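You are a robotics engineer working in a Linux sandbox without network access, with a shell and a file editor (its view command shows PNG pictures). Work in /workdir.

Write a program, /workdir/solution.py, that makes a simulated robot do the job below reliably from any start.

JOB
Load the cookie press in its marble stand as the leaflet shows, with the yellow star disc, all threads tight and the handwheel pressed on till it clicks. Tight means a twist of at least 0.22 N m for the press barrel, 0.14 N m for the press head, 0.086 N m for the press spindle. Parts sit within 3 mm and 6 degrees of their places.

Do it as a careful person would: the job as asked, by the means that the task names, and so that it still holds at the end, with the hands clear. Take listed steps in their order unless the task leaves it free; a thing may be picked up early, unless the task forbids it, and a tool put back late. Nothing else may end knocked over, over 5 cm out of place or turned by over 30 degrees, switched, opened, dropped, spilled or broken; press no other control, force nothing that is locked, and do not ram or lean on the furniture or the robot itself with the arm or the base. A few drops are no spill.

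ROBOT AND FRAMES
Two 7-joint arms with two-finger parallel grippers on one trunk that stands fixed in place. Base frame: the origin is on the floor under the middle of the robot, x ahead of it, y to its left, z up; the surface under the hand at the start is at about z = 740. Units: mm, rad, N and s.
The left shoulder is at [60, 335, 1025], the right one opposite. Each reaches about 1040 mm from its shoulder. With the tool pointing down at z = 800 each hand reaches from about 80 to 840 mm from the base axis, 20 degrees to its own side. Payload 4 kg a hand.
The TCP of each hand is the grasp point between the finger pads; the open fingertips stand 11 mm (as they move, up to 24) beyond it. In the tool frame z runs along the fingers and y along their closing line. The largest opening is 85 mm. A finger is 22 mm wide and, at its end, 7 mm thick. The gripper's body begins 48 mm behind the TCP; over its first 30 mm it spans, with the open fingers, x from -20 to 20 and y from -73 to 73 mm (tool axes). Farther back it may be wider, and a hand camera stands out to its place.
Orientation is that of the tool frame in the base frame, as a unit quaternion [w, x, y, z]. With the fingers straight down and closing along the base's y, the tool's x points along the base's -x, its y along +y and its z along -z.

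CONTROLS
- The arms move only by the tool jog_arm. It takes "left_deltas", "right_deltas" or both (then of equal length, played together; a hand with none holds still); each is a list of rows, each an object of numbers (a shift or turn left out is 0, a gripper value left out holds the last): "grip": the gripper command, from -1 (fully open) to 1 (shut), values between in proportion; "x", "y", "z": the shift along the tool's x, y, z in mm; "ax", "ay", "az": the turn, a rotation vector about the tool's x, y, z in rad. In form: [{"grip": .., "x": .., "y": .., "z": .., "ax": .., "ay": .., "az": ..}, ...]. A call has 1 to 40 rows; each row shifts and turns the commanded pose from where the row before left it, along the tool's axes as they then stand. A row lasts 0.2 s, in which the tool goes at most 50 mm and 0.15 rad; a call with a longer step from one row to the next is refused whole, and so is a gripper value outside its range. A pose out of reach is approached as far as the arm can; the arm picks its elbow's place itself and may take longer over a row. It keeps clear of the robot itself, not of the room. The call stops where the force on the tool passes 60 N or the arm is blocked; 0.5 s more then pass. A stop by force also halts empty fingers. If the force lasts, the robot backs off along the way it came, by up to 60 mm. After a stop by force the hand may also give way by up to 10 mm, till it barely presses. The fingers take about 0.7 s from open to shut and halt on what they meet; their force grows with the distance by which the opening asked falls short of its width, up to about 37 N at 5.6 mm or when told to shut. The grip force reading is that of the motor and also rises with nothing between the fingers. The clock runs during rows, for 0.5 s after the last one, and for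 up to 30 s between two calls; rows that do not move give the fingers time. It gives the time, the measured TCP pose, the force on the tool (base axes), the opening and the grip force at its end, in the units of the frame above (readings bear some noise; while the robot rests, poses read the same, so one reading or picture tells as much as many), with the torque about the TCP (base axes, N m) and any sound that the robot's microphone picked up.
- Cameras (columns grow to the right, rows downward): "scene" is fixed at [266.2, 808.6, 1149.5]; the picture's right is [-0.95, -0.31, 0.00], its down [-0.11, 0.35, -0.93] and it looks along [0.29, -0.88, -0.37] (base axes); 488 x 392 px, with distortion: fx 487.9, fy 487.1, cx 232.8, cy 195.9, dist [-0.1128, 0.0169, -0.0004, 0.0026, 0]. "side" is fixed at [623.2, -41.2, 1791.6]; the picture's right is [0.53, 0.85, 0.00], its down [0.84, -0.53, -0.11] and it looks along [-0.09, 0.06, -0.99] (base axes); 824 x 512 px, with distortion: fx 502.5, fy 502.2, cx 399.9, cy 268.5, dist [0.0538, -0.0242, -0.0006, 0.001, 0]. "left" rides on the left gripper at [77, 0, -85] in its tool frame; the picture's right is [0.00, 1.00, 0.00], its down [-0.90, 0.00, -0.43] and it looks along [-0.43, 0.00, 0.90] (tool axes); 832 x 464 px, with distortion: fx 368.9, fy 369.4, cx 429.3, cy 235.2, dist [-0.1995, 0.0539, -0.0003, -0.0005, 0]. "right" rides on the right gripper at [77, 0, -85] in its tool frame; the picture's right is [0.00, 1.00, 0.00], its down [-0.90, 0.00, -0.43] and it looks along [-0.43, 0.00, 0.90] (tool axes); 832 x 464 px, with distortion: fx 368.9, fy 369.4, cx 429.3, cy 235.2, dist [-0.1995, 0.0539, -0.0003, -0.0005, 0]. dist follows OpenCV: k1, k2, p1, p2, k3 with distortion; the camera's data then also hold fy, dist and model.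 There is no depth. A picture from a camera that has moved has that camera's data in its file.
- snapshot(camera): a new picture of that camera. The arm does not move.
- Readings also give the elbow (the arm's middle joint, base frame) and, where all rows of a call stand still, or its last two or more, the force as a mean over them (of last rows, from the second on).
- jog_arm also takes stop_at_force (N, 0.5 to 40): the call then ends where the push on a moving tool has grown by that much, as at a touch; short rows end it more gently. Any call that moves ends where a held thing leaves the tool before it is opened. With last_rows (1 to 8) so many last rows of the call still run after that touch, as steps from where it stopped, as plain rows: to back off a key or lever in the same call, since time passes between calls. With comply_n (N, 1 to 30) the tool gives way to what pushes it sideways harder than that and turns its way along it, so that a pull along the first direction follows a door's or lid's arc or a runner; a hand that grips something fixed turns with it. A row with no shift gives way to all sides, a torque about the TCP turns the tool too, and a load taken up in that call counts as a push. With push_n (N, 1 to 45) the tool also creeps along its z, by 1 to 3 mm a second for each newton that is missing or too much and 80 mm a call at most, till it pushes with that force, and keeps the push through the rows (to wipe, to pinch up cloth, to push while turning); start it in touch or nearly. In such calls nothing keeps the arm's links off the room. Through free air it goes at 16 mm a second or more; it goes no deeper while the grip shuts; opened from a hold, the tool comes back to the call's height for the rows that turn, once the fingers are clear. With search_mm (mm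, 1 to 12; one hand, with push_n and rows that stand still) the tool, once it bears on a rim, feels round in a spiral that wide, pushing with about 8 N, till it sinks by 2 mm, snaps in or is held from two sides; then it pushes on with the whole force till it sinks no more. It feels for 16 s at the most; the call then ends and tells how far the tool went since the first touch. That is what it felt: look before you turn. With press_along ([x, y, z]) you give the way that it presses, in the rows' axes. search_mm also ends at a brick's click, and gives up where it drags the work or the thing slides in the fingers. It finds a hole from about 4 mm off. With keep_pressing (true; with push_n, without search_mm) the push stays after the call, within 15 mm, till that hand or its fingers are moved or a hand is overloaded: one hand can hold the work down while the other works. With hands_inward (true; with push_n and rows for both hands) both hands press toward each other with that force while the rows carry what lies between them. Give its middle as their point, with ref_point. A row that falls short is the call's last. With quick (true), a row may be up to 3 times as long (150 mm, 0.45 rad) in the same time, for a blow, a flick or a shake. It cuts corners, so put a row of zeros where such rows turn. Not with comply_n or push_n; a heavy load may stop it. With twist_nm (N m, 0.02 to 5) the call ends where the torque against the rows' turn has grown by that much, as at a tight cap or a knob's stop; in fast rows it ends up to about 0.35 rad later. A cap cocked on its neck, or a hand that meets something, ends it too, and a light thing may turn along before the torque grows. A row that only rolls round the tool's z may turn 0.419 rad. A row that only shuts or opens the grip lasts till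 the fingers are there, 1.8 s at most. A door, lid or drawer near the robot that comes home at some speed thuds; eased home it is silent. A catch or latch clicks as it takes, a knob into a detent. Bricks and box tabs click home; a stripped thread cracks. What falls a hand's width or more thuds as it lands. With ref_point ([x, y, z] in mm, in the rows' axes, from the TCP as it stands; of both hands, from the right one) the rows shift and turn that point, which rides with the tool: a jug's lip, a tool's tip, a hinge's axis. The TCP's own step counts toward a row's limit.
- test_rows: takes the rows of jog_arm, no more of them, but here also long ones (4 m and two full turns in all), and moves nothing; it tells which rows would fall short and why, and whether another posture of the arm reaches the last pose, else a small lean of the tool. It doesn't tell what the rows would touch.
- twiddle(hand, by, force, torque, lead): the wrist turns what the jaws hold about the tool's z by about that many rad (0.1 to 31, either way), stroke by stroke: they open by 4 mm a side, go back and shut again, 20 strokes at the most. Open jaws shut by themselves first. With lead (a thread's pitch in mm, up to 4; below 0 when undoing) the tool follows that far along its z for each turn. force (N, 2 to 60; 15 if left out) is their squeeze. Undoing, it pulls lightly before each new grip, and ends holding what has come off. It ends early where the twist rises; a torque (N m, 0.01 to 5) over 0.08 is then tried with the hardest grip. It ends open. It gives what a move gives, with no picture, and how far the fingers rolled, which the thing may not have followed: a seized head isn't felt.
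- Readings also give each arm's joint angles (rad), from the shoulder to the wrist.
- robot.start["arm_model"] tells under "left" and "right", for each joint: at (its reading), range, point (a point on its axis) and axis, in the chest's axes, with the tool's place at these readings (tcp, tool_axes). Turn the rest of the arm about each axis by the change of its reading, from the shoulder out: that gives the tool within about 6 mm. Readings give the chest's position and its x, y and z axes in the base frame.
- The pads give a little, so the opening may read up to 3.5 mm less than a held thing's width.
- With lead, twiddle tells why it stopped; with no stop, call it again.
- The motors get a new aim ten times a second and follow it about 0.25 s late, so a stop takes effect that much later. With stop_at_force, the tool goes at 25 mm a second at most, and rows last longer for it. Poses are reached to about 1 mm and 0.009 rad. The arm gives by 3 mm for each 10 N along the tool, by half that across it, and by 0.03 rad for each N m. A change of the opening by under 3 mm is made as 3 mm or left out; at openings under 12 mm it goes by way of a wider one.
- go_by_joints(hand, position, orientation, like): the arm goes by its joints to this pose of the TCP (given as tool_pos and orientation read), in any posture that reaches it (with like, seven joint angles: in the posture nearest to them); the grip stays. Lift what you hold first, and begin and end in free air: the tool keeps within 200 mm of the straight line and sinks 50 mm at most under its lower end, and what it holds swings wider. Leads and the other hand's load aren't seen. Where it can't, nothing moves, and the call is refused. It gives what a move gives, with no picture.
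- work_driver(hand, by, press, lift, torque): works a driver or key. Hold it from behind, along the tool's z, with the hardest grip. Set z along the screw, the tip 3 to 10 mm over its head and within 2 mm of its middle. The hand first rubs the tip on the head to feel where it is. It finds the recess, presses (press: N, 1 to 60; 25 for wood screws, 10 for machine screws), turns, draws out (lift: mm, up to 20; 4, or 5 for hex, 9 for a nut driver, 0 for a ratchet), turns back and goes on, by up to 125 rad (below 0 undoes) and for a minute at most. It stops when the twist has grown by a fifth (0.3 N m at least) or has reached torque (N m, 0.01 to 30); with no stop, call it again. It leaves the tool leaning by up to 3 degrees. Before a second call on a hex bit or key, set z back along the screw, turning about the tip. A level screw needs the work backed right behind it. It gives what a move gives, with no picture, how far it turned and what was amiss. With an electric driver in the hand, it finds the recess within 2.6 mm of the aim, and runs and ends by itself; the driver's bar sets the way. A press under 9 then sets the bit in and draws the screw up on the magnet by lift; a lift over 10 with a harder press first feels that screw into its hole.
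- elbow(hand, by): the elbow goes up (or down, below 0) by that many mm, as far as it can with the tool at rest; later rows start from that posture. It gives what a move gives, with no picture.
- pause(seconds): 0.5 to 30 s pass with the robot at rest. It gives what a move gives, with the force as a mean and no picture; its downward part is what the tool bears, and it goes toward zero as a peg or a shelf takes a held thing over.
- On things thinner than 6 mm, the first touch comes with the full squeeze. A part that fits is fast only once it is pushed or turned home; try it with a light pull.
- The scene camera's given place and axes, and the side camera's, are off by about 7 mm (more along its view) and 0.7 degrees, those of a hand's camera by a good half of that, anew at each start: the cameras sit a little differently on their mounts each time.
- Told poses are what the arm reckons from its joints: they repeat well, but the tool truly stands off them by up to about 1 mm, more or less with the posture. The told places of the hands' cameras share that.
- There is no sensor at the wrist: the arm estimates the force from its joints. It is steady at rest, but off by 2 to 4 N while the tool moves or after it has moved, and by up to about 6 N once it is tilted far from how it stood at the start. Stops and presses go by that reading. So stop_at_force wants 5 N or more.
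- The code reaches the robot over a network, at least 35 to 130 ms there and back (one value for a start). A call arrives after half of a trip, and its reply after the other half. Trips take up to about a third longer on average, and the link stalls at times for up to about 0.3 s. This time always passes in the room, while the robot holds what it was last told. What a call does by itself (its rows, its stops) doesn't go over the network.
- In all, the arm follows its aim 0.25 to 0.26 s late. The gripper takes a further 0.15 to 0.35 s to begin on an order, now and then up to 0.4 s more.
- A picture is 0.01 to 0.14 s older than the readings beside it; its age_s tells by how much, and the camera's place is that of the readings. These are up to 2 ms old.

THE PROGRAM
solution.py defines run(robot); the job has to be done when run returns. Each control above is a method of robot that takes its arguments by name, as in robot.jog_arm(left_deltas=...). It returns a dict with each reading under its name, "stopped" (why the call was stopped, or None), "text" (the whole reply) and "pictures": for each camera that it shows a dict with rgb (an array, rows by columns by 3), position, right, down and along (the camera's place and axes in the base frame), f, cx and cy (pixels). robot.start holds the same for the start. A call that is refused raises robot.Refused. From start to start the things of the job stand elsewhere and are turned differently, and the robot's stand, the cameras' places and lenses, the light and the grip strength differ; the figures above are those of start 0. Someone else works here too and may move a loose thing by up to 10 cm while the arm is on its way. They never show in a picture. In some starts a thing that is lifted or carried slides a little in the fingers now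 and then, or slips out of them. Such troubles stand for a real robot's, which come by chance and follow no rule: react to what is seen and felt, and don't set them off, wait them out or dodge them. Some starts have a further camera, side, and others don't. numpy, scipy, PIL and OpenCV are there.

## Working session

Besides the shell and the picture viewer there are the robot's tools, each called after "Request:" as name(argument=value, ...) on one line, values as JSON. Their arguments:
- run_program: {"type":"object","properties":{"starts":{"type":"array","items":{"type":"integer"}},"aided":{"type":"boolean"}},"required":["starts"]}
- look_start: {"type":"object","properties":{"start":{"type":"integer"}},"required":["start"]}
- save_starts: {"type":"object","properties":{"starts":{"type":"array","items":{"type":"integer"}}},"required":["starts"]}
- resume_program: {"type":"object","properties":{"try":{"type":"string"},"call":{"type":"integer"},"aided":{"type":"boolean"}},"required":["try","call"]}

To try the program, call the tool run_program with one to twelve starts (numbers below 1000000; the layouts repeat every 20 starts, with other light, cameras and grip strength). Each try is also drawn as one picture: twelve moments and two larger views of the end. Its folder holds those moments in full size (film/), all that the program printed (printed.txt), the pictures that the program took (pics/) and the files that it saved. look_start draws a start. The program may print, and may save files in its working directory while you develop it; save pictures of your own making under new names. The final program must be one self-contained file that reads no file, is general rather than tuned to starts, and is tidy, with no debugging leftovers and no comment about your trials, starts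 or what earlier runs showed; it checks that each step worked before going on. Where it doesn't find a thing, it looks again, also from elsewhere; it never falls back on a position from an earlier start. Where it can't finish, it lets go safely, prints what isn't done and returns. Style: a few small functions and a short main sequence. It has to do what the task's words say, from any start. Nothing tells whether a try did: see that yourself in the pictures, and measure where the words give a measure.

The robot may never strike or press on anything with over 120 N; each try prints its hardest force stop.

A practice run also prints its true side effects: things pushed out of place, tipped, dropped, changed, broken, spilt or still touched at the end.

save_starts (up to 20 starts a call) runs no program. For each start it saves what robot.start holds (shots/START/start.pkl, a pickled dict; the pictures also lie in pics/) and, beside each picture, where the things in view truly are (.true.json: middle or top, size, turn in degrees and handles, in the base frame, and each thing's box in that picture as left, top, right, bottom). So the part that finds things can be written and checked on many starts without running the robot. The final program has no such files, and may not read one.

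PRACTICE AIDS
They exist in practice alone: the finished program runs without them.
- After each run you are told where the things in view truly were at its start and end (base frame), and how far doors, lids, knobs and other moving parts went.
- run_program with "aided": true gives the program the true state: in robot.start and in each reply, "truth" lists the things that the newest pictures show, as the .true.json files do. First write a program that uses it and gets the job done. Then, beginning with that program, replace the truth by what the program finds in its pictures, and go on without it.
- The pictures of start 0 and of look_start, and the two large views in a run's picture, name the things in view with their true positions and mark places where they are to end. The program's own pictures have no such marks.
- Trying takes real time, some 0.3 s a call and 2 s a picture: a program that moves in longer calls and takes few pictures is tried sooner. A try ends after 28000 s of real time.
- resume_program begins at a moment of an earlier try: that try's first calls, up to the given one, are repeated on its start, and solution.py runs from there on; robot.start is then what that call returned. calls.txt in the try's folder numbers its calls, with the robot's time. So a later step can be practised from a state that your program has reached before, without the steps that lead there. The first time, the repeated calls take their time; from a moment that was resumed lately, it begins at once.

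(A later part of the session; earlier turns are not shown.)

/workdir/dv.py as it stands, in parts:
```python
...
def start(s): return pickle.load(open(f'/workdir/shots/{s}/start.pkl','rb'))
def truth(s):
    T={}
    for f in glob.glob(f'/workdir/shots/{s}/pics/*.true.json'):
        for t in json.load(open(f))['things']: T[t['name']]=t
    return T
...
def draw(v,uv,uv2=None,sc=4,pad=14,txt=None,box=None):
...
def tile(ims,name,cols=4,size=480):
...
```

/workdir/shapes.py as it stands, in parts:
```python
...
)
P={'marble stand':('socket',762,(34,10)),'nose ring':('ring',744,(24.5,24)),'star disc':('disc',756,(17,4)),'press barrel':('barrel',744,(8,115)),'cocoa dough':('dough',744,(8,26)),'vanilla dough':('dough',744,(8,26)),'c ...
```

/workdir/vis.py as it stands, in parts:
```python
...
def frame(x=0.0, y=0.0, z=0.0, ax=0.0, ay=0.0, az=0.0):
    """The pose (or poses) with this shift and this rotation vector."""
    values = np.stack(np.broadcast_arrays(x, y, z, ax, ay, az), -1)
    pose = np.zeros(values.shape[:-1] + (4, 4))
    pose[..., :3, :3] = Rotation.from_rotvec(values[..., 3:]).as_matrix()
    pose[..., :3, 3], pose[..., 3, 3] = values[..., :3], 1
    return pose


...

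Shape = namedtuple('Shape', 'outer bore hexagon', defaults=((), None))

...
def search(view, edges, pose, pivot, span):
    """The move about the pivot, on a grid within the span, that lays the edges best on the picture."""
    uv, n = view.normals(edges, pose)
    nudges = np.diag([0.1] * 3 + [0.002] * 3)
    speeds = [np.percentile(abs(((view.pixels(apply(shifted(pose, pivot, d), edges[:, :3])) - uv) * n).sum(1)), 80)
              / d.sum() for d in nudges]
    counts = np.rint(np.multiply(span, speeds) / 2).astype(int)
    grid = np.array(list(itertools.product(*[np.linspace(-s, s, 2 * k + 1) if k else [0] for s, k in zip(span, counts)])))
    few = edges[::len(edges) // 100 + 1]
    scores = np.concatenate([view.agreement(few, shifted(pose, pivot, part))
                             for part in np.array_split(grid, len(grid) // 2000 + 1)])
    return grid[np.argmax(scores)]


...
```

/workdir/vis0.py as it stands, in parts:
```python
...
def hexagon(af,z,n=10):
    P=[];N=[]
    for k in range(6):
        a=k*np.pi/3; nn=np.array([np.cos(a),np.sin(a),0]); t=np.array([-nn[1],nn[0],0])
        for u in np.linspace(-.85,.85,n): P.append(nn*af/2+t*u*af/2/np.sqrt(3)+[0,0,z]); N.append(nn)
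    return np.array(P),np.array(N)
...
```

```bash
cd /workdir && cat > press.py <<'E'
"""Load the cookie press in its marble stand, in the order that the leaflet shows.

The hand cameras are calibrated on the finger pads. Parts are found by laying their
outlines over the pictures, and are measured again in the fingers before they go in.
Poses are 4 x 4 matrices in mm; a part's frame has its origin at its foot, z along its axis.
"""
import itertools
from collections import namedtuple

import cv2
import numpy as np
from numpy import radians as rad
from numpy.linalg import inv, norm
from scipy.ndimage import map_coordinates
from scipy.spatial.transform import Rotation

# ------------------------------------------------------------------ the things

TABLE = 740
TRAY = TABLE + 4
CLEAR = TABLE + 130     # above all that stands in the trays

# A body of revolution: (radius, height) along its outside and its bore; either may be a hexagon.
Solid = namedtuple('Solid', 'outer bore hexagon', defaults=((), None))
# A colour is read on a circle (radius, height): hue in degrees, saturation, and value over the picture's median.
Colour = namedtuple('Colour', 'circle hue saturation value', defaults=((-60, 300), (0, 1), (0, 9)))
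# width: across the grip; hold: the fingertips' height over the foot; ask: the opening asked for to hold it.
# Over the table: mouth, the rim that it enters; rest, its foot when set on (None: it is let fall); seat, when home.
Part = namedtuple('Part', 'name hand solid colour width hold ask mouth rest seat lies thread',
                  defaults=(TRAY, None))
# band: the height over the foot at which it is turned; twist: N m that count as tight.
Thread = namedtuple('Thread', 'pitch band twist')

DOUGH = Solid([(17.6, 0), (17.6, 23.5), (15.5, 26)])
HOLDER = Solid([(13, 0), (13, 38.7), (11.5, 40)], [(6.5, 0), (6.5, 40)])
SOCKET = Part('marble stand', 'left', Solid([(38, 0), (38, 10)], [(27.1, 0), (27.1, 10)], 'bore'),
              Colour((34, 10), value=(0, 0.7)), 0, 0, 0, 0, 0, 22, TABLE + 22)
RING = Part('nose ring', 'left', Solid([(26.5, 0), (26.5, 24)], [(15, 0), (15, 8), (22.6, 8), (22.6, 24)], 'outer'),
            Colour((24.5, 24), (10, 34), (0.4, 1)), 53, 14, 0, 32, 22, 22)
DISC = Part('star disc', 'right', Solid([(21.75, 0), (21.75, 4)]),
            Colour((17, 4), (35, 60), (0.6, 1)), 43.5, -1, 40, 46, None, 30, TABLE + 16)
BARREL = Part('barrel', 'left', Solid([(22.1, 0), (22.1, 115)], [(19.1, 0), (19.1, 113.5), (20.2, 115)]),
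              Colour((8, 115), value=(0, 0.7)), 44.5, 85, 0, 46, 40, 34, thread=Thread(3, 92, 0.22))
COCOA = Part('cocoa dough', 'right', DOUGH, Colour((8, 26), (5, 30), (0.28, 0.7), (0, 1)), 35.5, 14, 33.5, 149, None, 34)
VANILLA = COCOA._replace(name='vanilla dough', colour=Colour((8, 26), (29, 62), (0.18, 0.58), (0.9, 9)), seat=60)
CHERRY = COCOA._replace(name='cherry dough', colour=Colour((8, 26), (-35, 8), (0.25, 0.58), (0.8, 9)), seat=86)
PISTON = Part('piston', 'left', Solid([(18.4, 0), (18.4, 17.5), (8, 17.5), (8, 36)]),
              Colour((6, 30), saturation=(0, 0.38), value=(0.95, 9)), 16, 24, 0, 149, None, 112)
HEAD = Part('head', 'left', Solid([(26.6, 0), (26.6, 12.7), (25, 14.4), (11, 14.4), (11, 26)], [(5, 0), (5, 22), (6.7, 26)]),
            Colour((19, 14), (10, 34), (0.45, 1)), 53.5, 2, 0, 149, 145, 139, thread=Thread(3, 9, 0.14))
SPINDLE = Part('spindle', 'left', Solid([(3.9, 0), (5, 2), (5, 69.8), (12, 69.8), (12, 82.8), (5, 82.8), (5, 92.5), (3.5, 94)]),
               Colour((6, 80), saturation=(0, 0.38)), 24, 68, 0, 165, 160, 148, thread=Thread(4, 82, 0.086))
WHEEL = Part('handwheel', 'left', Solid([(10, 0), (10, 14.8), (22.8, 14.8), (22.8, 25.7), (0, 29)]),
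             Colour((12, 27), (-14, 11), (0.52, 1)), 45.5, 10, 0, 242, 232, 231)
ORDER = (RING, DISC, BARREL, COCOA, VANILLA, CHERRY, PISTON, HEAD, SPINDLE, WHEEL)


class Setback(Exception):
    """A step went wrong in a way that another try may mend."""


class Failure(Exception):
    """The job can't go on."""


def height(part):
    return part.solid.outer[-1][1]


def raised(solid, by):
    return Solid([(r, z + by) for r, z in solid.outer], [(r, z + by) for r, z in solid.bore], solid.hexagon)


# ------------------------------------------------------------------ poses

def frame(x=0.0, y=0.0, z=0.0, ax=0.0, ay=0.0, az=0.0):
    """The pose (or poses) with this shift and this rotation vector."""
    values = np.stack(np.broadcast_arrays(x, y, z, ax, ay, az), -1)
    pose = np.zeros(values.shape[:-1] + (4, 4))
    pose[..., :3, :3] = Rotation.from_rotvec(values[..., 3:]).as_matrix()
    pose[..., :3, 3], pose[..., 3, 3] = values[..., :3], 1
    return pose


def between(a, b):
    """The shift and rotation vector that lead from pose a to pose b, in a's axes."""
    step = inv(a) @ b
    return np.r_[step[:3, 3], Rotation.from_matrix(step[:3, :3]).as_rotvec()]


def apply(pose, points):
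    return points @ np.swapaxes(pose[..., :3, :3], -1, -2) + pose[..., None, :3, 3]


def shifted(pose, pivot, move):
    return pivot @ frame(*np.transpose(move)) @ inv(pivot) @ pose


def yaw(pose):
    return np.arctan2(-pose[0, 1], pose[1, 1])


def at_height(pose, z):
    return frame(z=z - pose[2, 3]) @ pose


def finger_tip(opening):
    """How far the fingertips stand beyond the TCP."""
    return np.sqrt(57.15 ** 2 - (opening / 2 - 5) ** 2) - 32.2


def grasp_at(z, opening, lean):
    """The tool's pose in a part's frame: fingertips at this height on its axis, wrist leaning back."""
    return frame(z=z, ay=np.pi - lean) @ frame(z=-finger_tip(opening))


# ------------------------------------------------------------------ seeing

MOUNT = frame(77, 0, -85, ay=rad(-25.44)) @ frame(az=np.pi / 2)
NUDGES = np.diag([0.1] * 3 + [0.002] * 3)


class View:
    """A hand camera's picture. Edges are rows of a point and a direction along the edge."""

    def __init__(self, picture, tool_pos, opening, mount):
        self.lens, self.opening, self.held = picture, opening, None
        told = Rotation.from_matrix(np.array([picture[k] for k in ('right', 'down', 'along')]).T)
        self.tool = frame(*tool_pos, *(told * Rotation.from_matrix(MOUNT[:3, :3].T)).as_rotvec())
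        self.camera = self.tool @ mount
        self.rgb = cv2.GaussianBlur(picture['rgb'].astype(np.float32), (0, 0), 0.8)
        self.hsv = cv2.cvtColor(cv2.GaussianBlur(self.rgb, (0, 0), 1.2), cv2.COLOR_RGB2HSV)
        self.hsv[..., 0] = (self.hsv[..., 0] + 60) % 360 - 60
        self.hsv[..., 2] /= np.median(self.hsv[..., 2])
        gx, gy = np.gradient(self.rgb, axis=1), np.gradient(self.rgb, axis=0)
        xx, yy, xy = (gx * gx).sum(2), (gy * gy).sum(2), (gx * gy).sum(2)
        self.noise = np.sqrt(np.median(xx + yy)) + 0.05
        field = np.dstack([xx - yy, 2 * xy]) / (xx + yy + (2.5 * self.noise) ** 2)[..., None]
        self.field = cv2.GaussianBlur(field.astype(np.float32), (0, 0), 0.8)
        self.size = np.array(self.rgb.shape[1::-1])

    def pixels(self, points):
        seen = apply(inv(self.camera), points)
        x, y = np.moveaxis(np.clip(seen[..., :2] / np.maximum(seen[..., 2:], 1e-3), -2, 2), -1, 0)
        k1, k2, p1, p2, k3 = self.lens['dist']
        r2 = x * x + y * y
        gain = 1 + r2 * (k1 + r2 * (k2 + r2 * k3))
        u = x * gain + 2 * p1 * x * y + p2 * (r2 + 2 * x * x)
        v = y * gain + 2 * p2 * x * y + p1 * (r2 + 2 * y * y)
        return np.stack([self.lens['f'] * u + self.lens['cx'], self.lens['fy'] * v + self.lens['cy']], -1)

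    def read(self, image, uv):
        index = np.clip(np.rint(uv).astype(int), 0, self.size - 1)
        return image[index[..., 1], index[..., 0]]

    def shows(self, colour, poses):
        """Whether a part at each of these poses would have its colour."""
        circle = np.array([polar(colour.circle[0], a, colour.circle[1]) for a in rad(np.arange(0, 360, 45))])
        hsv = self.read(self.hsv, self.pixels(apply(poses, circle)))
        low, high = np.transpose(colour[1:])
        return ((hsv >= low) & (hsv <= high)).all(-1).mean(-1) >= 0.6

    def normals(self, edges, poses):
        """The pixels of edge points, and the directions across the edges there."""
        uv = self.pixels(apply(poses, edges[:, :3]))
        along = self.pixels(apply(poses, edges[:, :3] + 0.1 * edges[:, 3:])) - uv
        return uv, along[..., ::-1] * [1, -1] / (norm(along, axis=-1, keepdims=True) + 1e-9)

    def rates(self, edges, pose, pivot):
        """How many pixels each edge point goes across its edge, per mm or rad about the pivot."""
        uv, n = self.normals(edges, pose)
        moved = self.pixels(apply(shifted(pose, pivot, NUDGES), edges[:, :3]))
        return ((moved - uv) * n).sum(-1).T / NUDGES.diagonal()

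    def agreement(self, edges, poses):
        """How well the picture's own edges run along these: about 0 by chance, 1 at best."""
        uv, n = self.normals(edges, poses)
        field = self.read(self.field, uv)
        return (field[..., 0] * (n[..., 0] ** 2 - n[..., 1] ** 2) + field[..., 1] * 2 * n[..., 0] * n[..., 1]).mean(-1)

    def offsets(self, edges, pose, reach):
        """For each edge point, the pixels to the nearest edge in the picture, and how clear that is."""
        uv, n = self.normals(edges, pose)
        steps = np.arange(-reach - 1, reach + 1.1, 0.5)
        line = uv[:, None] + n[:, None] * steps[:, None]
        at = np.stack([line + side * n[:, None, ::-1] * [1, -1] for side in (-1, 0, 1)])
        profile = np.stack([map_coordinates(self.rgb[..., c], [at[..., 1], at[..., 0]], order=1, mode='nearest').mean(0)
                            for c in range(3)], -1)
        slope = norm(profile[:, 2:] - profile[:, :-2], axis=-1)
        a, b, c = slope[:, :-2], slope[:, 1:-1], slope[:, 2:]
        clear = np.where((b >= a) & (b > c), b ** 2 / (b ** 2 + (3 * self.noise) ** 2), 0)
        best = np.arange(len(uv)), np.argmax(clear * np.exp(-0.5 * (steps[2:-2] / reach) ** 2), 1)
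        peak = 0.25 * (a - c)[best] / np.minimum((a - 2 * b + c)[best], -1e-6)
        return steps[best[1] + 2] + np.clip(peak, -0.25, 0.25), clear[best]


def polar(r, angle, z):
    return r * np.cos(angle), r * np.sin(angle), z


def segment(a, b, spacing=2.0):
    a, way = np.array(a, float), np.subtract(b, a)
    count = max(int(norm(way) / spacing), 1)
    return [np.r_[a + way * (i + 0.5) / count, way / norm(way)] for i in range(count)]


def contours(profile, hexagon, eye):
    """The rims and flanks of one surface, as seen from the eye."""
    edges, corners = [], rad(np.arange(0, 361, 60))
    for r, z in profile:
        if hexagon:
            edges += [e for a, b in zip(corners, corners[1:]) for e in segment(polar(r / 0.866, a, z), polar(r / 0.866, b, z))]
        elif r:
            edges += [(*polar(r, a, z), -np.sin(a), np.cos(a), 0) for a in np.linspace(0, 2 * np.pi, int(3 * r) + 6)[1:]]
    for (r, z0), (r1, z1) in zip(profile, profile[1:]):
        if r == r1:
            spread = np.arccos(r / max(norm(eye[:2]), r))
            sides = corners[1:] if hexagon else np.arctan2(eye[1], eye[0]) + np.array([-spread, spread])
            r = r / 0.866 if hexagon else r
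            edges += [e for a in sides for e in segment(polar(r, a, z0), polar(r, a, z1), 3)]
    return edges


def inside(solid, points, margin=0.1):
    x, y, z = np.moveaxis(points, -1, 0)
    radius, flats = np.hypot(x, y), np.maximum(abs(y), 0.5 * abs(y) + 0.866 * abs(x))
    radii, heights = np.transpose(solid.outer)
    filled = (flats if solid.hexagon == 'outer' else radius) < np.interp(z, heights, radii, -9, -9) - margin
    if solid.bore:
        radii, heights = np.transpose(solid.bore)
        filled &= (flats if solid.hexagon == 'bore' else radius) > np.interp(z, heights, radii, -9, -9) + margin
    return filled


def outline(view, body, pose, screens=()):
    """The edges of a body's solids that neither they, the screens, the fingers nor a held part hide."""
    eye = (inv(pose) @ view.camera)[:3, 3]
    edges = np.array([e for s in body for e in contours(s.outer, s.hexagon == 'outer', eye)
                      + contours(s.bore, s.hexagon == 'bore', eye)])
    rays = edges[:, None, :3] + (eye - edges[:, None, :3]) * (np.linspace(0.05, 0.9, 70) ** 2)[:, None]
    hidden = np.any([inside(solid, rays) for solid in (*body, *screens)], 0)
    if view.held:
        hidden |= inside(view.held[0]._replace(bore=()), apply(inv(view.held[1]) @ pose, rays), -1.5)
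    x, y, z = np.moveaxis(apply(inv(view.tool) @ pose, rays), -1, 0)
    up, out = finger_tip(view.opening) - z, abs(y) - view.opening / 2
    hidden |= (abs(x) < 13) & (up > -1) & (out > -0.7) & (out < 9 + up)
    uv = view.pixels(apply(pose, edges[:, :3]))
    return edges[~hidden.any(1) & ((uv > 3) & (uv < view.size - 4)).all(1)]


def search(view, edges, pose, pivot, span):
    """The move about the pivot, on a grid within the span, that lays the edges best on the picture."""
    counts = np.rint(np.percentile(abs(view.rates(edges, pose, pivot)), 80, axis=0) * span / 2).astype(int)
    grid = np.array(list(itertools.product(*[np.linspace(-s, s, 2 * k + 1) if k else [0] for s, k in zip(span, counts)])))
    few = edges[::len(edges) // 100 + 1]
    scores = np.concatenate([view.agreement(few, shifted(pose, pivot, moves))
                             for moves in np.array_split(grid, len(grid) // 2000 + 1)])
    return grid[np.argmax(scores)], scores.max()


def settle(view, edges, pose, pivot, span, move, reach):
    """Refine a move so that the edges fall on those in the picture; the span limits what they leave open."""
    now = shifted(pose, pivot, move)
    offset, clear = view.offsets(edges, now, reach)
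    rates, prior = view.rates(edges, now, pivot), 4 / np.maximum(span, 1e-6) ** 2
    step = np.zeros(6)
    for width in (reach, 1, 0.5, 0.5):
        weighted = rates.T * clear * (400 / len(edges)) / (1 + ((offset - rates @ step) / width) ** 2)
        step = np.linalg.solve(weighted @ rates + np.diag(prior), weighted @ offset - prior * move)
    return move + step


def match(view, body, pose, span, pivot=None, screens=()):
    """The pose of a body within the span (mm, rad) of the given one, and the picture's agreement with it."""
    pivot, move = pose if pivot is None else pivot, np.zeros(6)
    for reach in (0, 2.5, 1.5, 1.5):
        edges = outline(view, body, shifted(pose, pivot, move), screens)
        if len(edges) < 30:
            return pose, 0.0
        move = settle(view, edges, pose, pivot, span, move, reach) if reach else search(view, edges, pose, pivot, span)[0]
    pose = shifted(pose, pivot, move)
    return pose, view.agreement(edges, pose)


def scan(view, body, colour, z, screens=()):
    """The best match of an upright body anywhere on the table, or None."""
    turn = 0.52 * any(solid.hexagon for solid in body)
    spots = frame(*np.mgrid[-20:20:4, -20:20:4].reshape(2, -1))
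    guesses = []
    for x, y in itertools.product(range(340, 900, 40), range(-560, 600, 40)):
        cell = frame(x, y, z)
        uv = view.pixels(cell[None, :3, 3])
        if ((uv > 0) & (uv < view.size)).all() and view.shows(colour, cell @ spots).any():
            edges = outline(view, body, cell, screens)
            if len(edges) >= 60:
                move, score = search(view, edges, cell, cell, (21, 21, 0, 0, 0, turn))
                guesses.append((score, cell @ frame(*move)))
    guesses = sorted((g for g in guesses if view.shows(colour, g[1])), key=lambda g: -g[0])
    found = [match(view, body, pose, (5, 5, 3, 0, 0, turn / 3), screens=screens) for _, pose in guesses[:4]]
    return max(found, key=lambda f: f[1], default=(None, 0.0))


def calibrate(view):
    """The camera's true mount, from a picture of the wide open pads, and the picture's agreement with it."""
    lines = (((-6, 0, 11), (5, 0, 11), 1), ((-11, 0, -24), (-11, 0, 5), 1.5), ((11, 1.4, -24), (11, 1.4, 4), 1.5),
             ((11, 6.45, -24), (11, 6.45, 4), 1.5), ((11, 2, -26.5), (11, 6, -26.5), 0.5), ((10, 1, 8.8), (10, 5, 8.8), 0.5))
    edges = np.array([e for side in (-1, 1) for *ends, spacing in lines
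                      for e in segment(*[(x, side * (42.5 + y), z) for x, y, z in ends], spacing)])
    move, _ = search(view, edges, view.tool, view.camera, (9, 9, 16, 0, 0, 0))
    for reach in (3, 2, 1.5, 1.5):
        move = settle(view, edges, view.tool, view.camera, (12, 12, 16, 0.025, 0.025, 0.025), move, reach)
    return MOUNT @ inv(frame(*move)), view.agreement(edges, shifted(view.tool, view.camera, move))
E
cat > t_scan.py <<'E'
from press import *; from dv import *
import time
N={'nose ring':RING,'star disc':DISC,'press barrel':BARREL,'cocoa dough':COCOA,'vanilla dough':VANILLA,'cherry dough':CHERRY,'press piston':PISTON,'press head':HEAD,'press spindle':SPINDLE,'press handwheel':WHEEL,'marble stand':SOCKET}
out={}
for s in range(20):
    S=start(s); T=truth(s)
    for h in('left','right'):
        p=S['pictures'][h]; m,c=calibrate(View(p,S[h+'_tool_pos'],85,MOUNT)); v=View(p,S[h+'_tool_pos'],85,m)
        if s in(2,10): print(between(MOUNT,m)*[1,1,1,57.3,57.3,57.3],c)
        for n,P in N.items():
            t=time.time(); q,sc=scan(v,[P.solid]+[HOLDER]*(P is SPINDLE),P.colour,P.lies); t=time.time()-t
            e=norm(q[:2,3]-T[n]['centre'][:2]) if q is not None else 999
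            out.setdefault(n,[]).append((P.hand==h,e,sc,t,s))
            if P.hand==h and (e>4 or sc<.45): print(s,h,n,'%.0f %.2f'%(e,sc),q[:2,3] if q is not None else '')
for n,a in out.items():
    a=np.array(a); ok=a[:,1]<5
    print(f'{n:16s} own found',(ok&(a[:,0]>0)).sum(),'other',(ok&(a[:,0]==0)).sum(),'true scores',np.sort(a[ok,2])[:4],'false',np.sort(a[~ok,2])[::-1][:4],a[~ok][np.argsort(-a[~ok,2])][:2,[0,1,4]].ravel(),'time %.1f'%a[:,3].mean())
E
time python3 t_scan.py; python3 -c "
from dv import *
for s in range(0,20,3): S=start(s); print(S['chest position'],S['chest axes'][0],S['left_joint angles'],S['right_joint angles'])
print(S['arm_model']['left'])"; grep -hE "^(down|in|above)" runs/00[5-8]*/printed.txt | cut -c1-170 | head -30
```

```text
0 left press spindle 145 0.69 [765.06 421.03]
1 left press barrel 174 0.77 [774.03 -37.37]
1 left press spindle 97 0.48 [805.24 357.28]
[-1.05  0.83 -1.74 -0.21  0.38  0.2 ] 0.8647794180344899
2 left press barrel 153 0.64 [743.56 366.57]
2 left press spindle 147 0.48 [754.26 360.99]
[-2.07 -2.94  6.36 -0.09  0.73  0.2 ] 0.9361471482029418
2 right vanilla dough 24 0.33 [ 645.36 -350.26]
3 left press barrel 250 0.70 [717.77  -2.66]
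3 left press spindle 111 0.48 [723.2  417.07]
4 left press barrel 270 0.80 [759.01 412.89]
4 left press spindle 1 0.42 [660.46 299.31]
4 right vanilla dough 714 0.30 [341.53 279.59]
5 left press spindle 532 0.54 [ 463.15 -181.22]
6 left press barrel 278 0.84 [780.71 525.33]
6 left press spindle 0 0.40 [678.86 393.29]
7 left press spindle 177 0.57 [819.48 491.45]
7 right vanilla dough 4 0.50 [ 695.51 -359.61]
8 left press barrel 179 0.75 [760.38 420.24]
8 left press spindle 134 0.60 [765.   411.66]
9 left press spindle 347 0.40 [789.66 -12.75]
[-1.61  0.38 12.1   0.11  0.21 -0.41] 0.9177936395160171
10 left press spindle 212 0.38 [477.97 212.7 ]
[-2.88  1.88 -0.67 -0.57 -0.02 -0.46] 0.9213071900814117
11 left press barrel 162 0.78 [731.1  409.02]
11 left press spindle 652 0.36 [ 528.96 -235.31]
11 right vanilla dough 701 0.22 [431.07 334.27]
12 left press spindle 715 0.37 [ 549.07 -327.53]
12 right vanilla dough 188 0.29 [ 684.05 -132.35]
13 left press barrel 138 0.75 [762.36  63.99]
13 left press spindle 158 0.55 [769.48 445.45]
13 right vanilla dough 716 0.29 [385.23 299.32]
14 left press spindle 133 0.82 [759.88 456.84]
14 right vanilla dough 705 0.31 [431.31 304.18]
15 left press barrel 201 0.69 [748.12 113.96]
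15 left press spindle 331 0.47 [756.6  120.62]
15 left marble stand 48 0.80 [712.02 110.89]
16 left press barrel 204 0.87 [776.55  -0.77]
16 left press spindle 1 0.39 [744.21 331.43]
16 right vanilla dough 251 0.31 [ 514.87 -184.05]
17 left press spindle 1 0.41 [659.17 251.47]
18 left press spindle 637 0.44 [ 505.18 -261.2 ]
19 left press spindle 0 0.34 [598.95 373.83]
nose ring        own found 20 other 20 true scores [0.42 0.48 0.5  0.57] false [] [] time 0.4
star disc        own found 20 other 12 true scores [0.72 0.78 0.79 0.81] false [0. 0. 0. 0.] [  0. 999.   4.   0. 999.   5.] time 0.1
press barrel     own found 10 other 6 true scores [0.55 0.55 0.56 0.58] false [0.87 0.86 0.85 0.84] [  1.   203.64  16.     0.   502.7    1.  ] time 1.2
cocoa dough      own found 20 other 15 true scores [0.6  0.61 0.63 0.64] false [0.69 0.47 0.43 0.42] [  0.     5.29   5.     0.   558.94   7.  ] time 0.2
vanilla dough    own found 13 other 11 true scores [0.45 0.48 0.5  0.5 ] false [0.33 0.32 0.31 0.31] [ 1.   23.97  2.    0.   47.17  4.  ] time 0.3
cherry dough     own found 20 other 20 true scores [0.62 0.62 0.62 0.63] false [] [] time 0.1
press piston     own found 20 other 20 true scores [0.56 0.58 0.61 0.61] false [] [] time 1.5
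press head       own found 20 other 19 true scores [0.51 0.52 0.55 0.56] false [0.44] [ 0.   80.79  2.  ] time 0.2
press spindle    own found 5 other 6 true scores [0.32 0.34 0.37 0.39] false [0.82 0.69 0.68 0.6 ] [  1.   132.85  14.     1.   144.54   0.  ] time 2.8
press handwheel  own found 20 other 13 true scores [0.68 0.7  0.7  0.71] false [0. 0. 0. 0.] [  0. 999.   2.   0. 999.   5.] time 0.1
marble stand     own found 19 other 19 true scores [0.7  0.7  0.71 0.73] false [0.8  0.02] [  1.    47.86  15.     0.   150.61   7.  ] time 1.4
[0.1, -0.2, 1024.9] [1.0, 0.0004, 0.0] [-0.063, 0.339, -0.377, 1.463, 0.126, 1.365, 2.82] [-0.515, 0.386, -1.246, 1.532, 0.365, 1.489, 2.4]
[-0.2, 0.0, 1025.0] [1.0, 0.0004, 0.0] [-0.208, 0.208, -0.675, 1.574, 0.133, 1.405, 2.665] [0.065, 0.309, -0.559, 1.388, 0.162, 1.491, 2.527]
[-0.1, 0.0, 1024.7] [1.0, 0.0, 0.0] [0.588, 0.597, 1.066, 1.477, -0.525, 1.375, -2.635] [0.33, 0.365, -0.323, 1.288, 0.113, 1.506, 2.501]
[-0.0, 0.1, 1024.7] [1.0, 0.0004, 0.0] [-0.113, 0.518, -0.688, 1.433, 0.332, 1.307, 2.546] [-0.443, 0.557, -1.037, 1.574, 0.49, 1.295, 2.478]
[-0.1, -0.1, 1024.7] [1.0, 0.0, 0.0] [-0.211, 0.363, -0.6, 1.424, 0.202, 1.414, 2.752] [0.143, 0.403, -0.574, 1.429, 0.22, 1.372, 2.419]
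[0.3, 0.2, 1025.0] [1.0, 0.0, 0.0] [2.185, -0.744, 1.321, 1.604, 0.726, 1.712, 2.32] [0.099, 0.614, -0.606, 1.278, 0.344, 1.349, 2.449]
[0.1, 0.1, 1024.8] [1.0, 0.0, 0.0] [-0.473, 0.429, -0.969, 1.466, 0.354, 1.431, 2.637] [0.072, 0.606, -0.604, 1.33, 0.342, 1.309, 2.461]
{'at': [-0.47246, 0.42865, -0.96918, 1.46625, 0.35378, 1.43082, 2.63754], 'range': [[-3.05433, 3.05433], [-2.19911, 2.19911], [-3.05433, 3.05433], [0.03491, 2.53073], [-3.05433, 3.05433], [-2.04204, 2.04204], [-3.05433, 3.05433]], 'point': [[60.0, 330.0, -128.4], [57.6, 334.8, 0.0], [132.5, 380.2, 191.3], [207.8, 414.6, 384.9], [386.0, 309.7, 358.1], [477.8, 259.0, 343.4], [477.8, 258.9, 175.9]], 'axis': [[0.0, 0.0, -1.0], [-0.455, 0.8905, 0.0], [0.3701, 0.1891, 0.9095], [0.4102, 0.8452, -0.3426], [0.8676, -0.4775, -0.139], [0.4822, 0.8761, 0.0005], [0.0007, 0.0002, -1.0]], 'slides': [False, False, False, False, False, False, False], 'tcp': [477.9, 258.9, 33.9], 'tool_axes': [[-1.0, -0.0009, -0.0007], [-0.0009, 1.0, 0.0002], [0.0007, 0.0002, -1.0]]}
down         t8.9 [515.  189.  776.8] yaw 20.7 [0.23 0.04] F [-0.4, -1.1, 1.9] M [0.13, -0.13, -0.12] w 71.2 0.0 j7 2.164 []
above        t19.7 [608.  -20.5 815.5] yaw 28.0 [0.11 0.03] F [0.2, 0.1, 0.3] M [-0.19, 0.14, 0.04] w 52.8 49.9 j7 1.93 []
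in           t23.8 [608.3 -20.8 795.7] yaw 28.0 [0.11 0.03] F [-1.1, -0.4, 1.4] M [0.07, -0.29, -0.01] w 52.8 49.9 j7 1.925 ["stopped in row 16 (left hand): the force on 
down         t38.0 [ 539.5 -283.5  779.2] yaw 0.3 [-0.11 -0.  ] F [0.7, 1.8, 0.7] M [-0.21, 0.21, 0.11] w 62.4 0.0 j7 2.461 []
above        t48.9 [608.6 -21.3 820.1] yaw 0.2 [ 0.11 -0.11] F [0.1, 1.8, 1.0] M [-0.14, 0.09, 0.01] w 0.0 40.8 j7 2.292 []
in           t51.5 [608.9 -20.8 805.1] yaw 0.2 [ 0.   -0.11] F [-0.1, 1.9, 2.3] M [-0.27, 0.09, 0.06] w 0.0 41.1 j7 2.286 []
down         t66.7 [655.6 241.8 850.2] yaw -0.2 [-0.   -0.11] F [-2.2, -0.4, 3.0] M [-0.09, -0.31, 0.06] w 62.4 0.0 j7 2.751 []
above        t76.9 [607.7 -20.6 902.6] yaw -0.2 [ 0.11 -0.11] F [-0.9, -0.8, 0.5] M [0.07, -0.15, -0.11] w 44.5 49.2 j7 2.4 []
in           t80.4 [608.3 -20.6 886.7] yaw -0.2 [-0.   -0.11] F [-0.3, 0.0, 2.5] M [-0.03, 0.14, 0.0] w 44.5 49.2 j7 2.396 ["stopped in row 15 (left hand): the force on t
down         t38.3 [ 539.4 -284.5  777. ] yaw -0.2 [0.   0.23] F [-1.7, 0.3, 2.1] M [0.05, -0.16, -0.02] w 58.4 0.0 j7 2.454 []
above        t49.2 [608.7 -20.6 819.7] yaw -0.3 [0.   0.11] F [0.2, 1.3, 0.7] M [-0.13, 0.1, 0.02] w 43.5 20.0 j7 2.286 []
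in           t51.7 [609.2 -19.5 807.5] yaw -0.3 [0. 0.] F [-0.9, 1.3, 4.9] M [-0.28, 0.11, 0.09] w 43.5 19.6 j7 2.281 []
down         t67.8 [654.8 241.3 849.7] yaw -0.2 [-0.34  0.  ] F [-0.2, -0.6, 1.6] M [0.08, -0.23, -0.04] w 59.2 0.0 j7 2.763 []
above        t78.4 [607.3 -21.1 902.3] yaw -0.2 [-0.34 -0.11] F [-0.6, -0.1, -1.5] M [-0.19, -0.03, -0.11] w 44.5 50.1 j7 2.41 []
in           t81.6 [607.6 -21.2 886.9] yaw -0.2 [-0.34 -0.11] F [-0.7, 0.3, 1.8] M [-0.01, -0.26, 0.01] w 44.5 50.1 j7 2.405 ["stopped in row 13 (left hand): the force on
down         t218.8 [ 664.3 -284.8  781.9] yaw 0.2 [-0.11 -0.  ] F [0.0, 0.7, 0.1] M [-0.09, 0.14, -0.03] w 49.6 0.1 j7 2.669 []
above        t232.2 [608.1 -20.2 936. ] yaw 0.1 [ 0.11 -0.11] F [0.5, 1.2, -0.8] M [-0.1, 0.25, 0.01] w 32.8 2.2 j7 2.351 []
in           t235.8 [608.  -20.3 915.2] yaw 0.1 [-0.11 -0.11] F [-0.6, 1.4, 1.5] M [-0.08, 0.02, 0.04] w 32.8 1.9 j7 2.342 []
down         t249.2 [ 664.9 -363.9  781.5] yaw 0.2 [-0.    0.11] F [-0.6, 1.5, 0.9] M [-0.09, 0.03, 0.08] w 50.4 0.1 j7 2.758 []
above        t262.9 [608.2 -20.3 936.3] yaw 0.1 [0.11 0.11] F [-0.6, 0.2, 1.4] M [-0.02, -0.02, -0.01] w 32.8 1.8 j7 2.327 []
in           t266.5 [607.8 -19.7 914.1] yaw 0.2 [-0.    0.11] F [-0.7, 0.5, 1.3] M [-0.05, -0.04, 0.0] w 32.8 2.3 j7 2.313 []
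down         t280.7 [ 664.  -203.8  781.6] yaw 0.2 [-0.    0.11] F [-0.5, 1.6, 0.6] M [-0.19, 0.09, 0.02] w 50.4 0.0 j7 2.529 []
above        t293.4 [607.4 -20.5 934.5] yaw 0.2 [ 0.11 -0.11] F [0.8, -0.2, -0.2] M [0.1, 0.18, -0.06] w 32.8 1.9 j7 2.325 []
in           t296.9 [608.3 -19.9 914.4] yaw 0.2 [0. 0.] F [0.5, -0.1, 0.9] M [0.02, 0.23, 0.03] w 32.8 2.4 j7 2.316 []
down         t313.7 [583.9 215.6 792. ] yaw -0.0 [-0.11  0.  ] F [0.2, -0.5, 2.0] M [-0.07, -0.01, 0.1] w 30.4 0.1 j7 2.576 []
above        t325.4 [608.3 -20.3 943.9] yaw -0.0 [-0.11  0.  ] F [-0.7, 0.7, 1.2] M [-0.07, 0.07, -0.01] w 15.7 50.7 j7 2.409 []
in           t330.7 [607.6 -20.3 914.5] yaw -0.1 [-0.23  0.  ] F [-1.2, -1.0, 0.9] M [-0.06, 0.06, 0.0] w 15.7 51.3 j7 2.393 []
down         t342.3 [539.6 278.5 766.3] yaw -0.1 [-0.11  0.  ] F [-0.6, -0.5, 1.4] M [0.0, -0.02, -0.04] w 68.8 0.1 j7 2.611 []
above        t355.3 [607.9 -20.6 920.2] yaw -0.1 [-0.23  0.  ] F [0.9, 0.5, -0.2] M [-0.11, 0.3, 0.01] w 53.6 50.3 j7 2.395 []
in           t358.3 [607.6 -20.3 907.5] yaw -0.1 [-0.11  0.  ] F [-1.2, 0.2, 2.6] M [-0.05, 0.01, 0.13] w 53.6 49.7 j7 2.388 ["stopped in row 12 (left hand): the force on
real	5m48.815s
user	5m46.819s
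sys	0m1.031s
```

```bash
cd /workdir && python3 - <<'E'
s=open('press.py').read()
old=s[s.index('def outline('):s.index('def search(')]
new='''def outline(view, body, pose, screens=(), share=0.2):
    """The edges of a body's solids that the camera sees; none if the hand hides all but that share of them."""
    eye = (inv(pose) @ view.camera)[:3, 3]
    edges = np.array([e for s in body for e in contours(s.outer, s.hexagon == 'outer', eye)
                      + contours(s.bore, s.hexagon == 'bore', eye)])
    rays = edges[:, None, :3] + (eye - edges[:, None, :3]) * (np.linspace(0.05, 0.9, 70) ** 2)[:, None]
    facing = ~np.any([inside(solid, rays) for solid in (*body, *screens)], (0, 2))
    edges, rays = edges[facing], rays[facing]
    x, y, z = np.moveaxis(apply(inv(view.tool) @ pose, rays), -1, 0)
    up, out = finger_tip(view.opening) - z, abs(y) - view.opening / 2
    hidden = (abs(x) < 14) & (up > -1) & (out > -0.7) & (out < 9 + 1.5 * up)
    if view.held:
        hidden |= inside(view.held[0]._replace(bore=()), apply(inv(view.held[1]) @ pose, rays), -1.5)
    uv = view.pixels(apply(pose, edges[:, :3]))
    seen = ~hidden.any(1) & ((uv > 3) & (uv < view.size - 4)).all(1)
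    return edges[seen] if seen.sum() >= max(30, share * len(edges)) else None


'''
s=s.replace(old,new)
s=s.replace('''def match(view, body, pose, span, pivot=None, screens=()):''','''def match(view, body, pose, span, pivot=None, screens=(), share=0.2):''')
s=s.replace('''shifted(pose, pivot, move), screens)
        if len(edges) < 30:''','''shifted(pose, pivot, move), screens, share)
        if edges is None:''')
s=s.replace('''            edges = outline(view, body, cell, screens)
            if len(edges) >= 60:''','''            edges = outline(view, body, cell, screens, 0.7)
            if edges is not None:''')
s=s.replace('''(5, 5, 3, 0, 0, turn / 3), screens=screens) for''','''(5, 5, 3, 0, 0, turn / 3), None, screens, 0.8) for''')
open('press.py','w').write(s)
s=open('t_scan.py').read()
s=s.replace("        for n,P in N.items():\n","        for n,P in N.items():\n            if P not in(BARREL,SPINDLE,SOCKET,VANILLA,PISTON): continue\n")
open('t_scan.py','w').write(s)
E
time python3 t_scan.py
```

```text
0 left press spindle 1 0.33 [636.34 353.89]
1 left press spindle 2 0.42 [761.41 269.43]
1 left marble stand 349 0.15 [427.17 145.11]
1 right vanilla dough 182 0.31 [ 726.82 -209.93]
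[-1.05  0.83 -1.74 -0.21  0.38  0.2 ] 0.8647794180344899
2 left press spindle 262 0.27 [344.5  367.47]
[-2.07 -2.94  6.36 -0.09  0.73  0.2 ] 0.9361471482029418
2 right vanilla dough 27 0.00 [ 641.   -350.67]
3 left press spindle 1 0.32 [633.93 352.25]
3 left marble stand 284 0.14 [327.   128.26]
4 left press spindle 1 0.42 [660.46 299.31]
4 right vanilla dough 714 0.30 [341.53 279.59]
6 left press spindle 0 0.40 [678.86 393.29]
6 left marble stand 1 0.00 [706.   43.5]
6 right vanilla dough 681 0.31 [388.58 347.44]
7 left press barrel 166 0.43 [592.13 283.27]
7 left marble stand 323 0.00 [439.   110.45]
7 right vanilla dough 366 0.33 [881.07 -44.76]
8 left press spindle 214 0.34 [497.28 234.39]
9 left press spindle 213 0.25 [506.74 159.43]
9 right vanilla dough 247 0.30 [ 427.01 -227.24]
[-1.61  0.38 12.1   0.11  0.21 -0.41] 0.9177936395160171
10 left press spindle 212 0.38 [477.97 212.7 ]
[-2.88  1.88 -0.67 -0.57 -0.02 -0.46] 0.9213071900814117
11 left press spindle 357 0.26 [398.09 489.97]
11 left marble stand 337 0.12 [424.39 325.02]
11 right vanilla dough 701 0.22 [431.07 334.27]
12 left press spindle 1 0.30 [643.93 381.13]
12 right vanilla dough 187 0.29 [ 682.21 -133.21]
13 left press spindle 1 0.37 [674.09 320.18]
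13 right vanilla dough 716 0.29 [385.23 299.32]
14 left press barrel 429 0.17 [551.93 581.98]
14 left press spindle 0 0.42 [759.03 323.97]
14 right vanilla dough 705 0.31 [431.31 304.18]
15 left press spindle 2 0.27 [696.07 446.37]
15 left marble stand 450 0.14 [371.85 443.92]
16 left press spindle 269 0.30 [520.48 182.4 ]
16 left marble stand 319 0.12 [426.61 163.24]
16 right vanilla dough 251 0.31 [ 514.87 -184.05]
17 left press spindle 1 0.41 [659.17 251.47]
18 left press spindle 1 0.38 [629.09 364.95]
18 left marble stand 641 0.00 [321.33 576.33]
19 left press spindle 0 0.34 [598.95 373.83]
press barrel     own found 18 other 1 true scores [0.51 0.55 0.56 0.58] false [0.51 0.49 0.48 0.47] [  0.   420.76   4.     0.   421.34  17.  ] time 1.3
vanilla dough    own found 9 other 11 true scores [0.45 0.5  0.55 0.58] false [0.33 0.32 0.31 0.31] [  1.   365.77   7.     0.    47.17   4.  ] time 0.3
press piston     own found 20 other 18 true scores [0.56 0.58 0.61 0.63] false [0.5  0.28] [  0.   384.9    1.     0.   227.01  16.  ] time 1.6
press spindle    own found 14 other 7 true scores [0.27 0.3  0.3  0.32] false [0.38 0.37 0.34 0.33] [  1.   211.84  10.     0.   523.84  19.  ] time 3.1
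marble stand     own found 13 other 17 true scores [0.   0.   0.7  0.73] false [0.16 0.15 0.14 0.14] [  0.   131.76  18.     1.   348.6    1.  ] time 1.4
real	5m21.206s
user	5m11.941s
sys	0m0.857s
```

```bash
cd /workdir && cat > t_sp.py <<'E'
from press import *; from dv import *
import press
Vs=[]
for s in range(20):
    S=start(s); T=truth(s); h='left'
    p=S['pictures'][h]; m,c=calibrate(View(p,S[h+'_tool_pos'],85,MOUNT)); v=View(p,S[h+'_tool_pos'],85,m); v.q=frame(*T['press spindle']['centre'][:2],744); Vs.append(v)
bodies={'full':[SPINDLE.solid,HOLDER],'simple':[Solid([(12,69.8),(12,82.8)]),Solid([(13,0),(13,39.5)])],'collar':[Solid([(12,69.8),(12,82.8)])],'holder':[Solid([(13,0),(13,39.5)])],'collar+pin':[Solid([(12,69.8),(12,82.8),(5,82.8),(5,94)])]}
for k,b in bodies.items():
    print(k,np.array([match(v,b,v.q,(3,3,2,0,0,0),screens=[SPINDLE.solid,HOLDER],share=.8)[1] for v in Vs]))
ims=[]
for v in Vs:
    p,sc=match(v,bodies['full'],v.q,(3,3,2,0,0,0),share=.8)
    if sc: ims.append(draw(v,np.zeros((0,2)),box=v.pixels(apply(p,outline(v,bodies['full'],p)[:,:3])),sc=300,txt='%.2f'%sc))
tile(ims,'a',cols=6,size=300)
E
python3 t_sp.py
```

```text
full [0.33 0.42 0.   0.32 0.42 0.47 0.4  0.47 0.   0.   0.37 0.   0.3  0.36 0.42 0.27 0.   0.41 0.38 0.34]
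simple [0.44 0.54 0.   0.42 0.52 0.56 0.53 0.56 0.   0.   0.5  0.   0.42 0.47 0.54 0.36 0.   0.51 0.5  0.42]
collar [0.51 0.53 0.   0.56 0.57 0.57 0.52 0.39 0.   0.   0.52 0.   0.   0.53 0.45 0.41 0.   0.56 0.52 0.53]
holder [0.41 0.59 0.38 0.34 0.52 0.56 0.56 0.69 0.63 0.34 0.5  0.   0.37 0.47 0.61 0.35 0.   0.48 0.49 0.35]
collar+pin [0.36 0.39 0.   0.42 0.43 0.47 0.38 0.31 0.   0.   0.33 0.   0.   0.37 0.35 0.27 0.   0.4  0.38 0.42]
```

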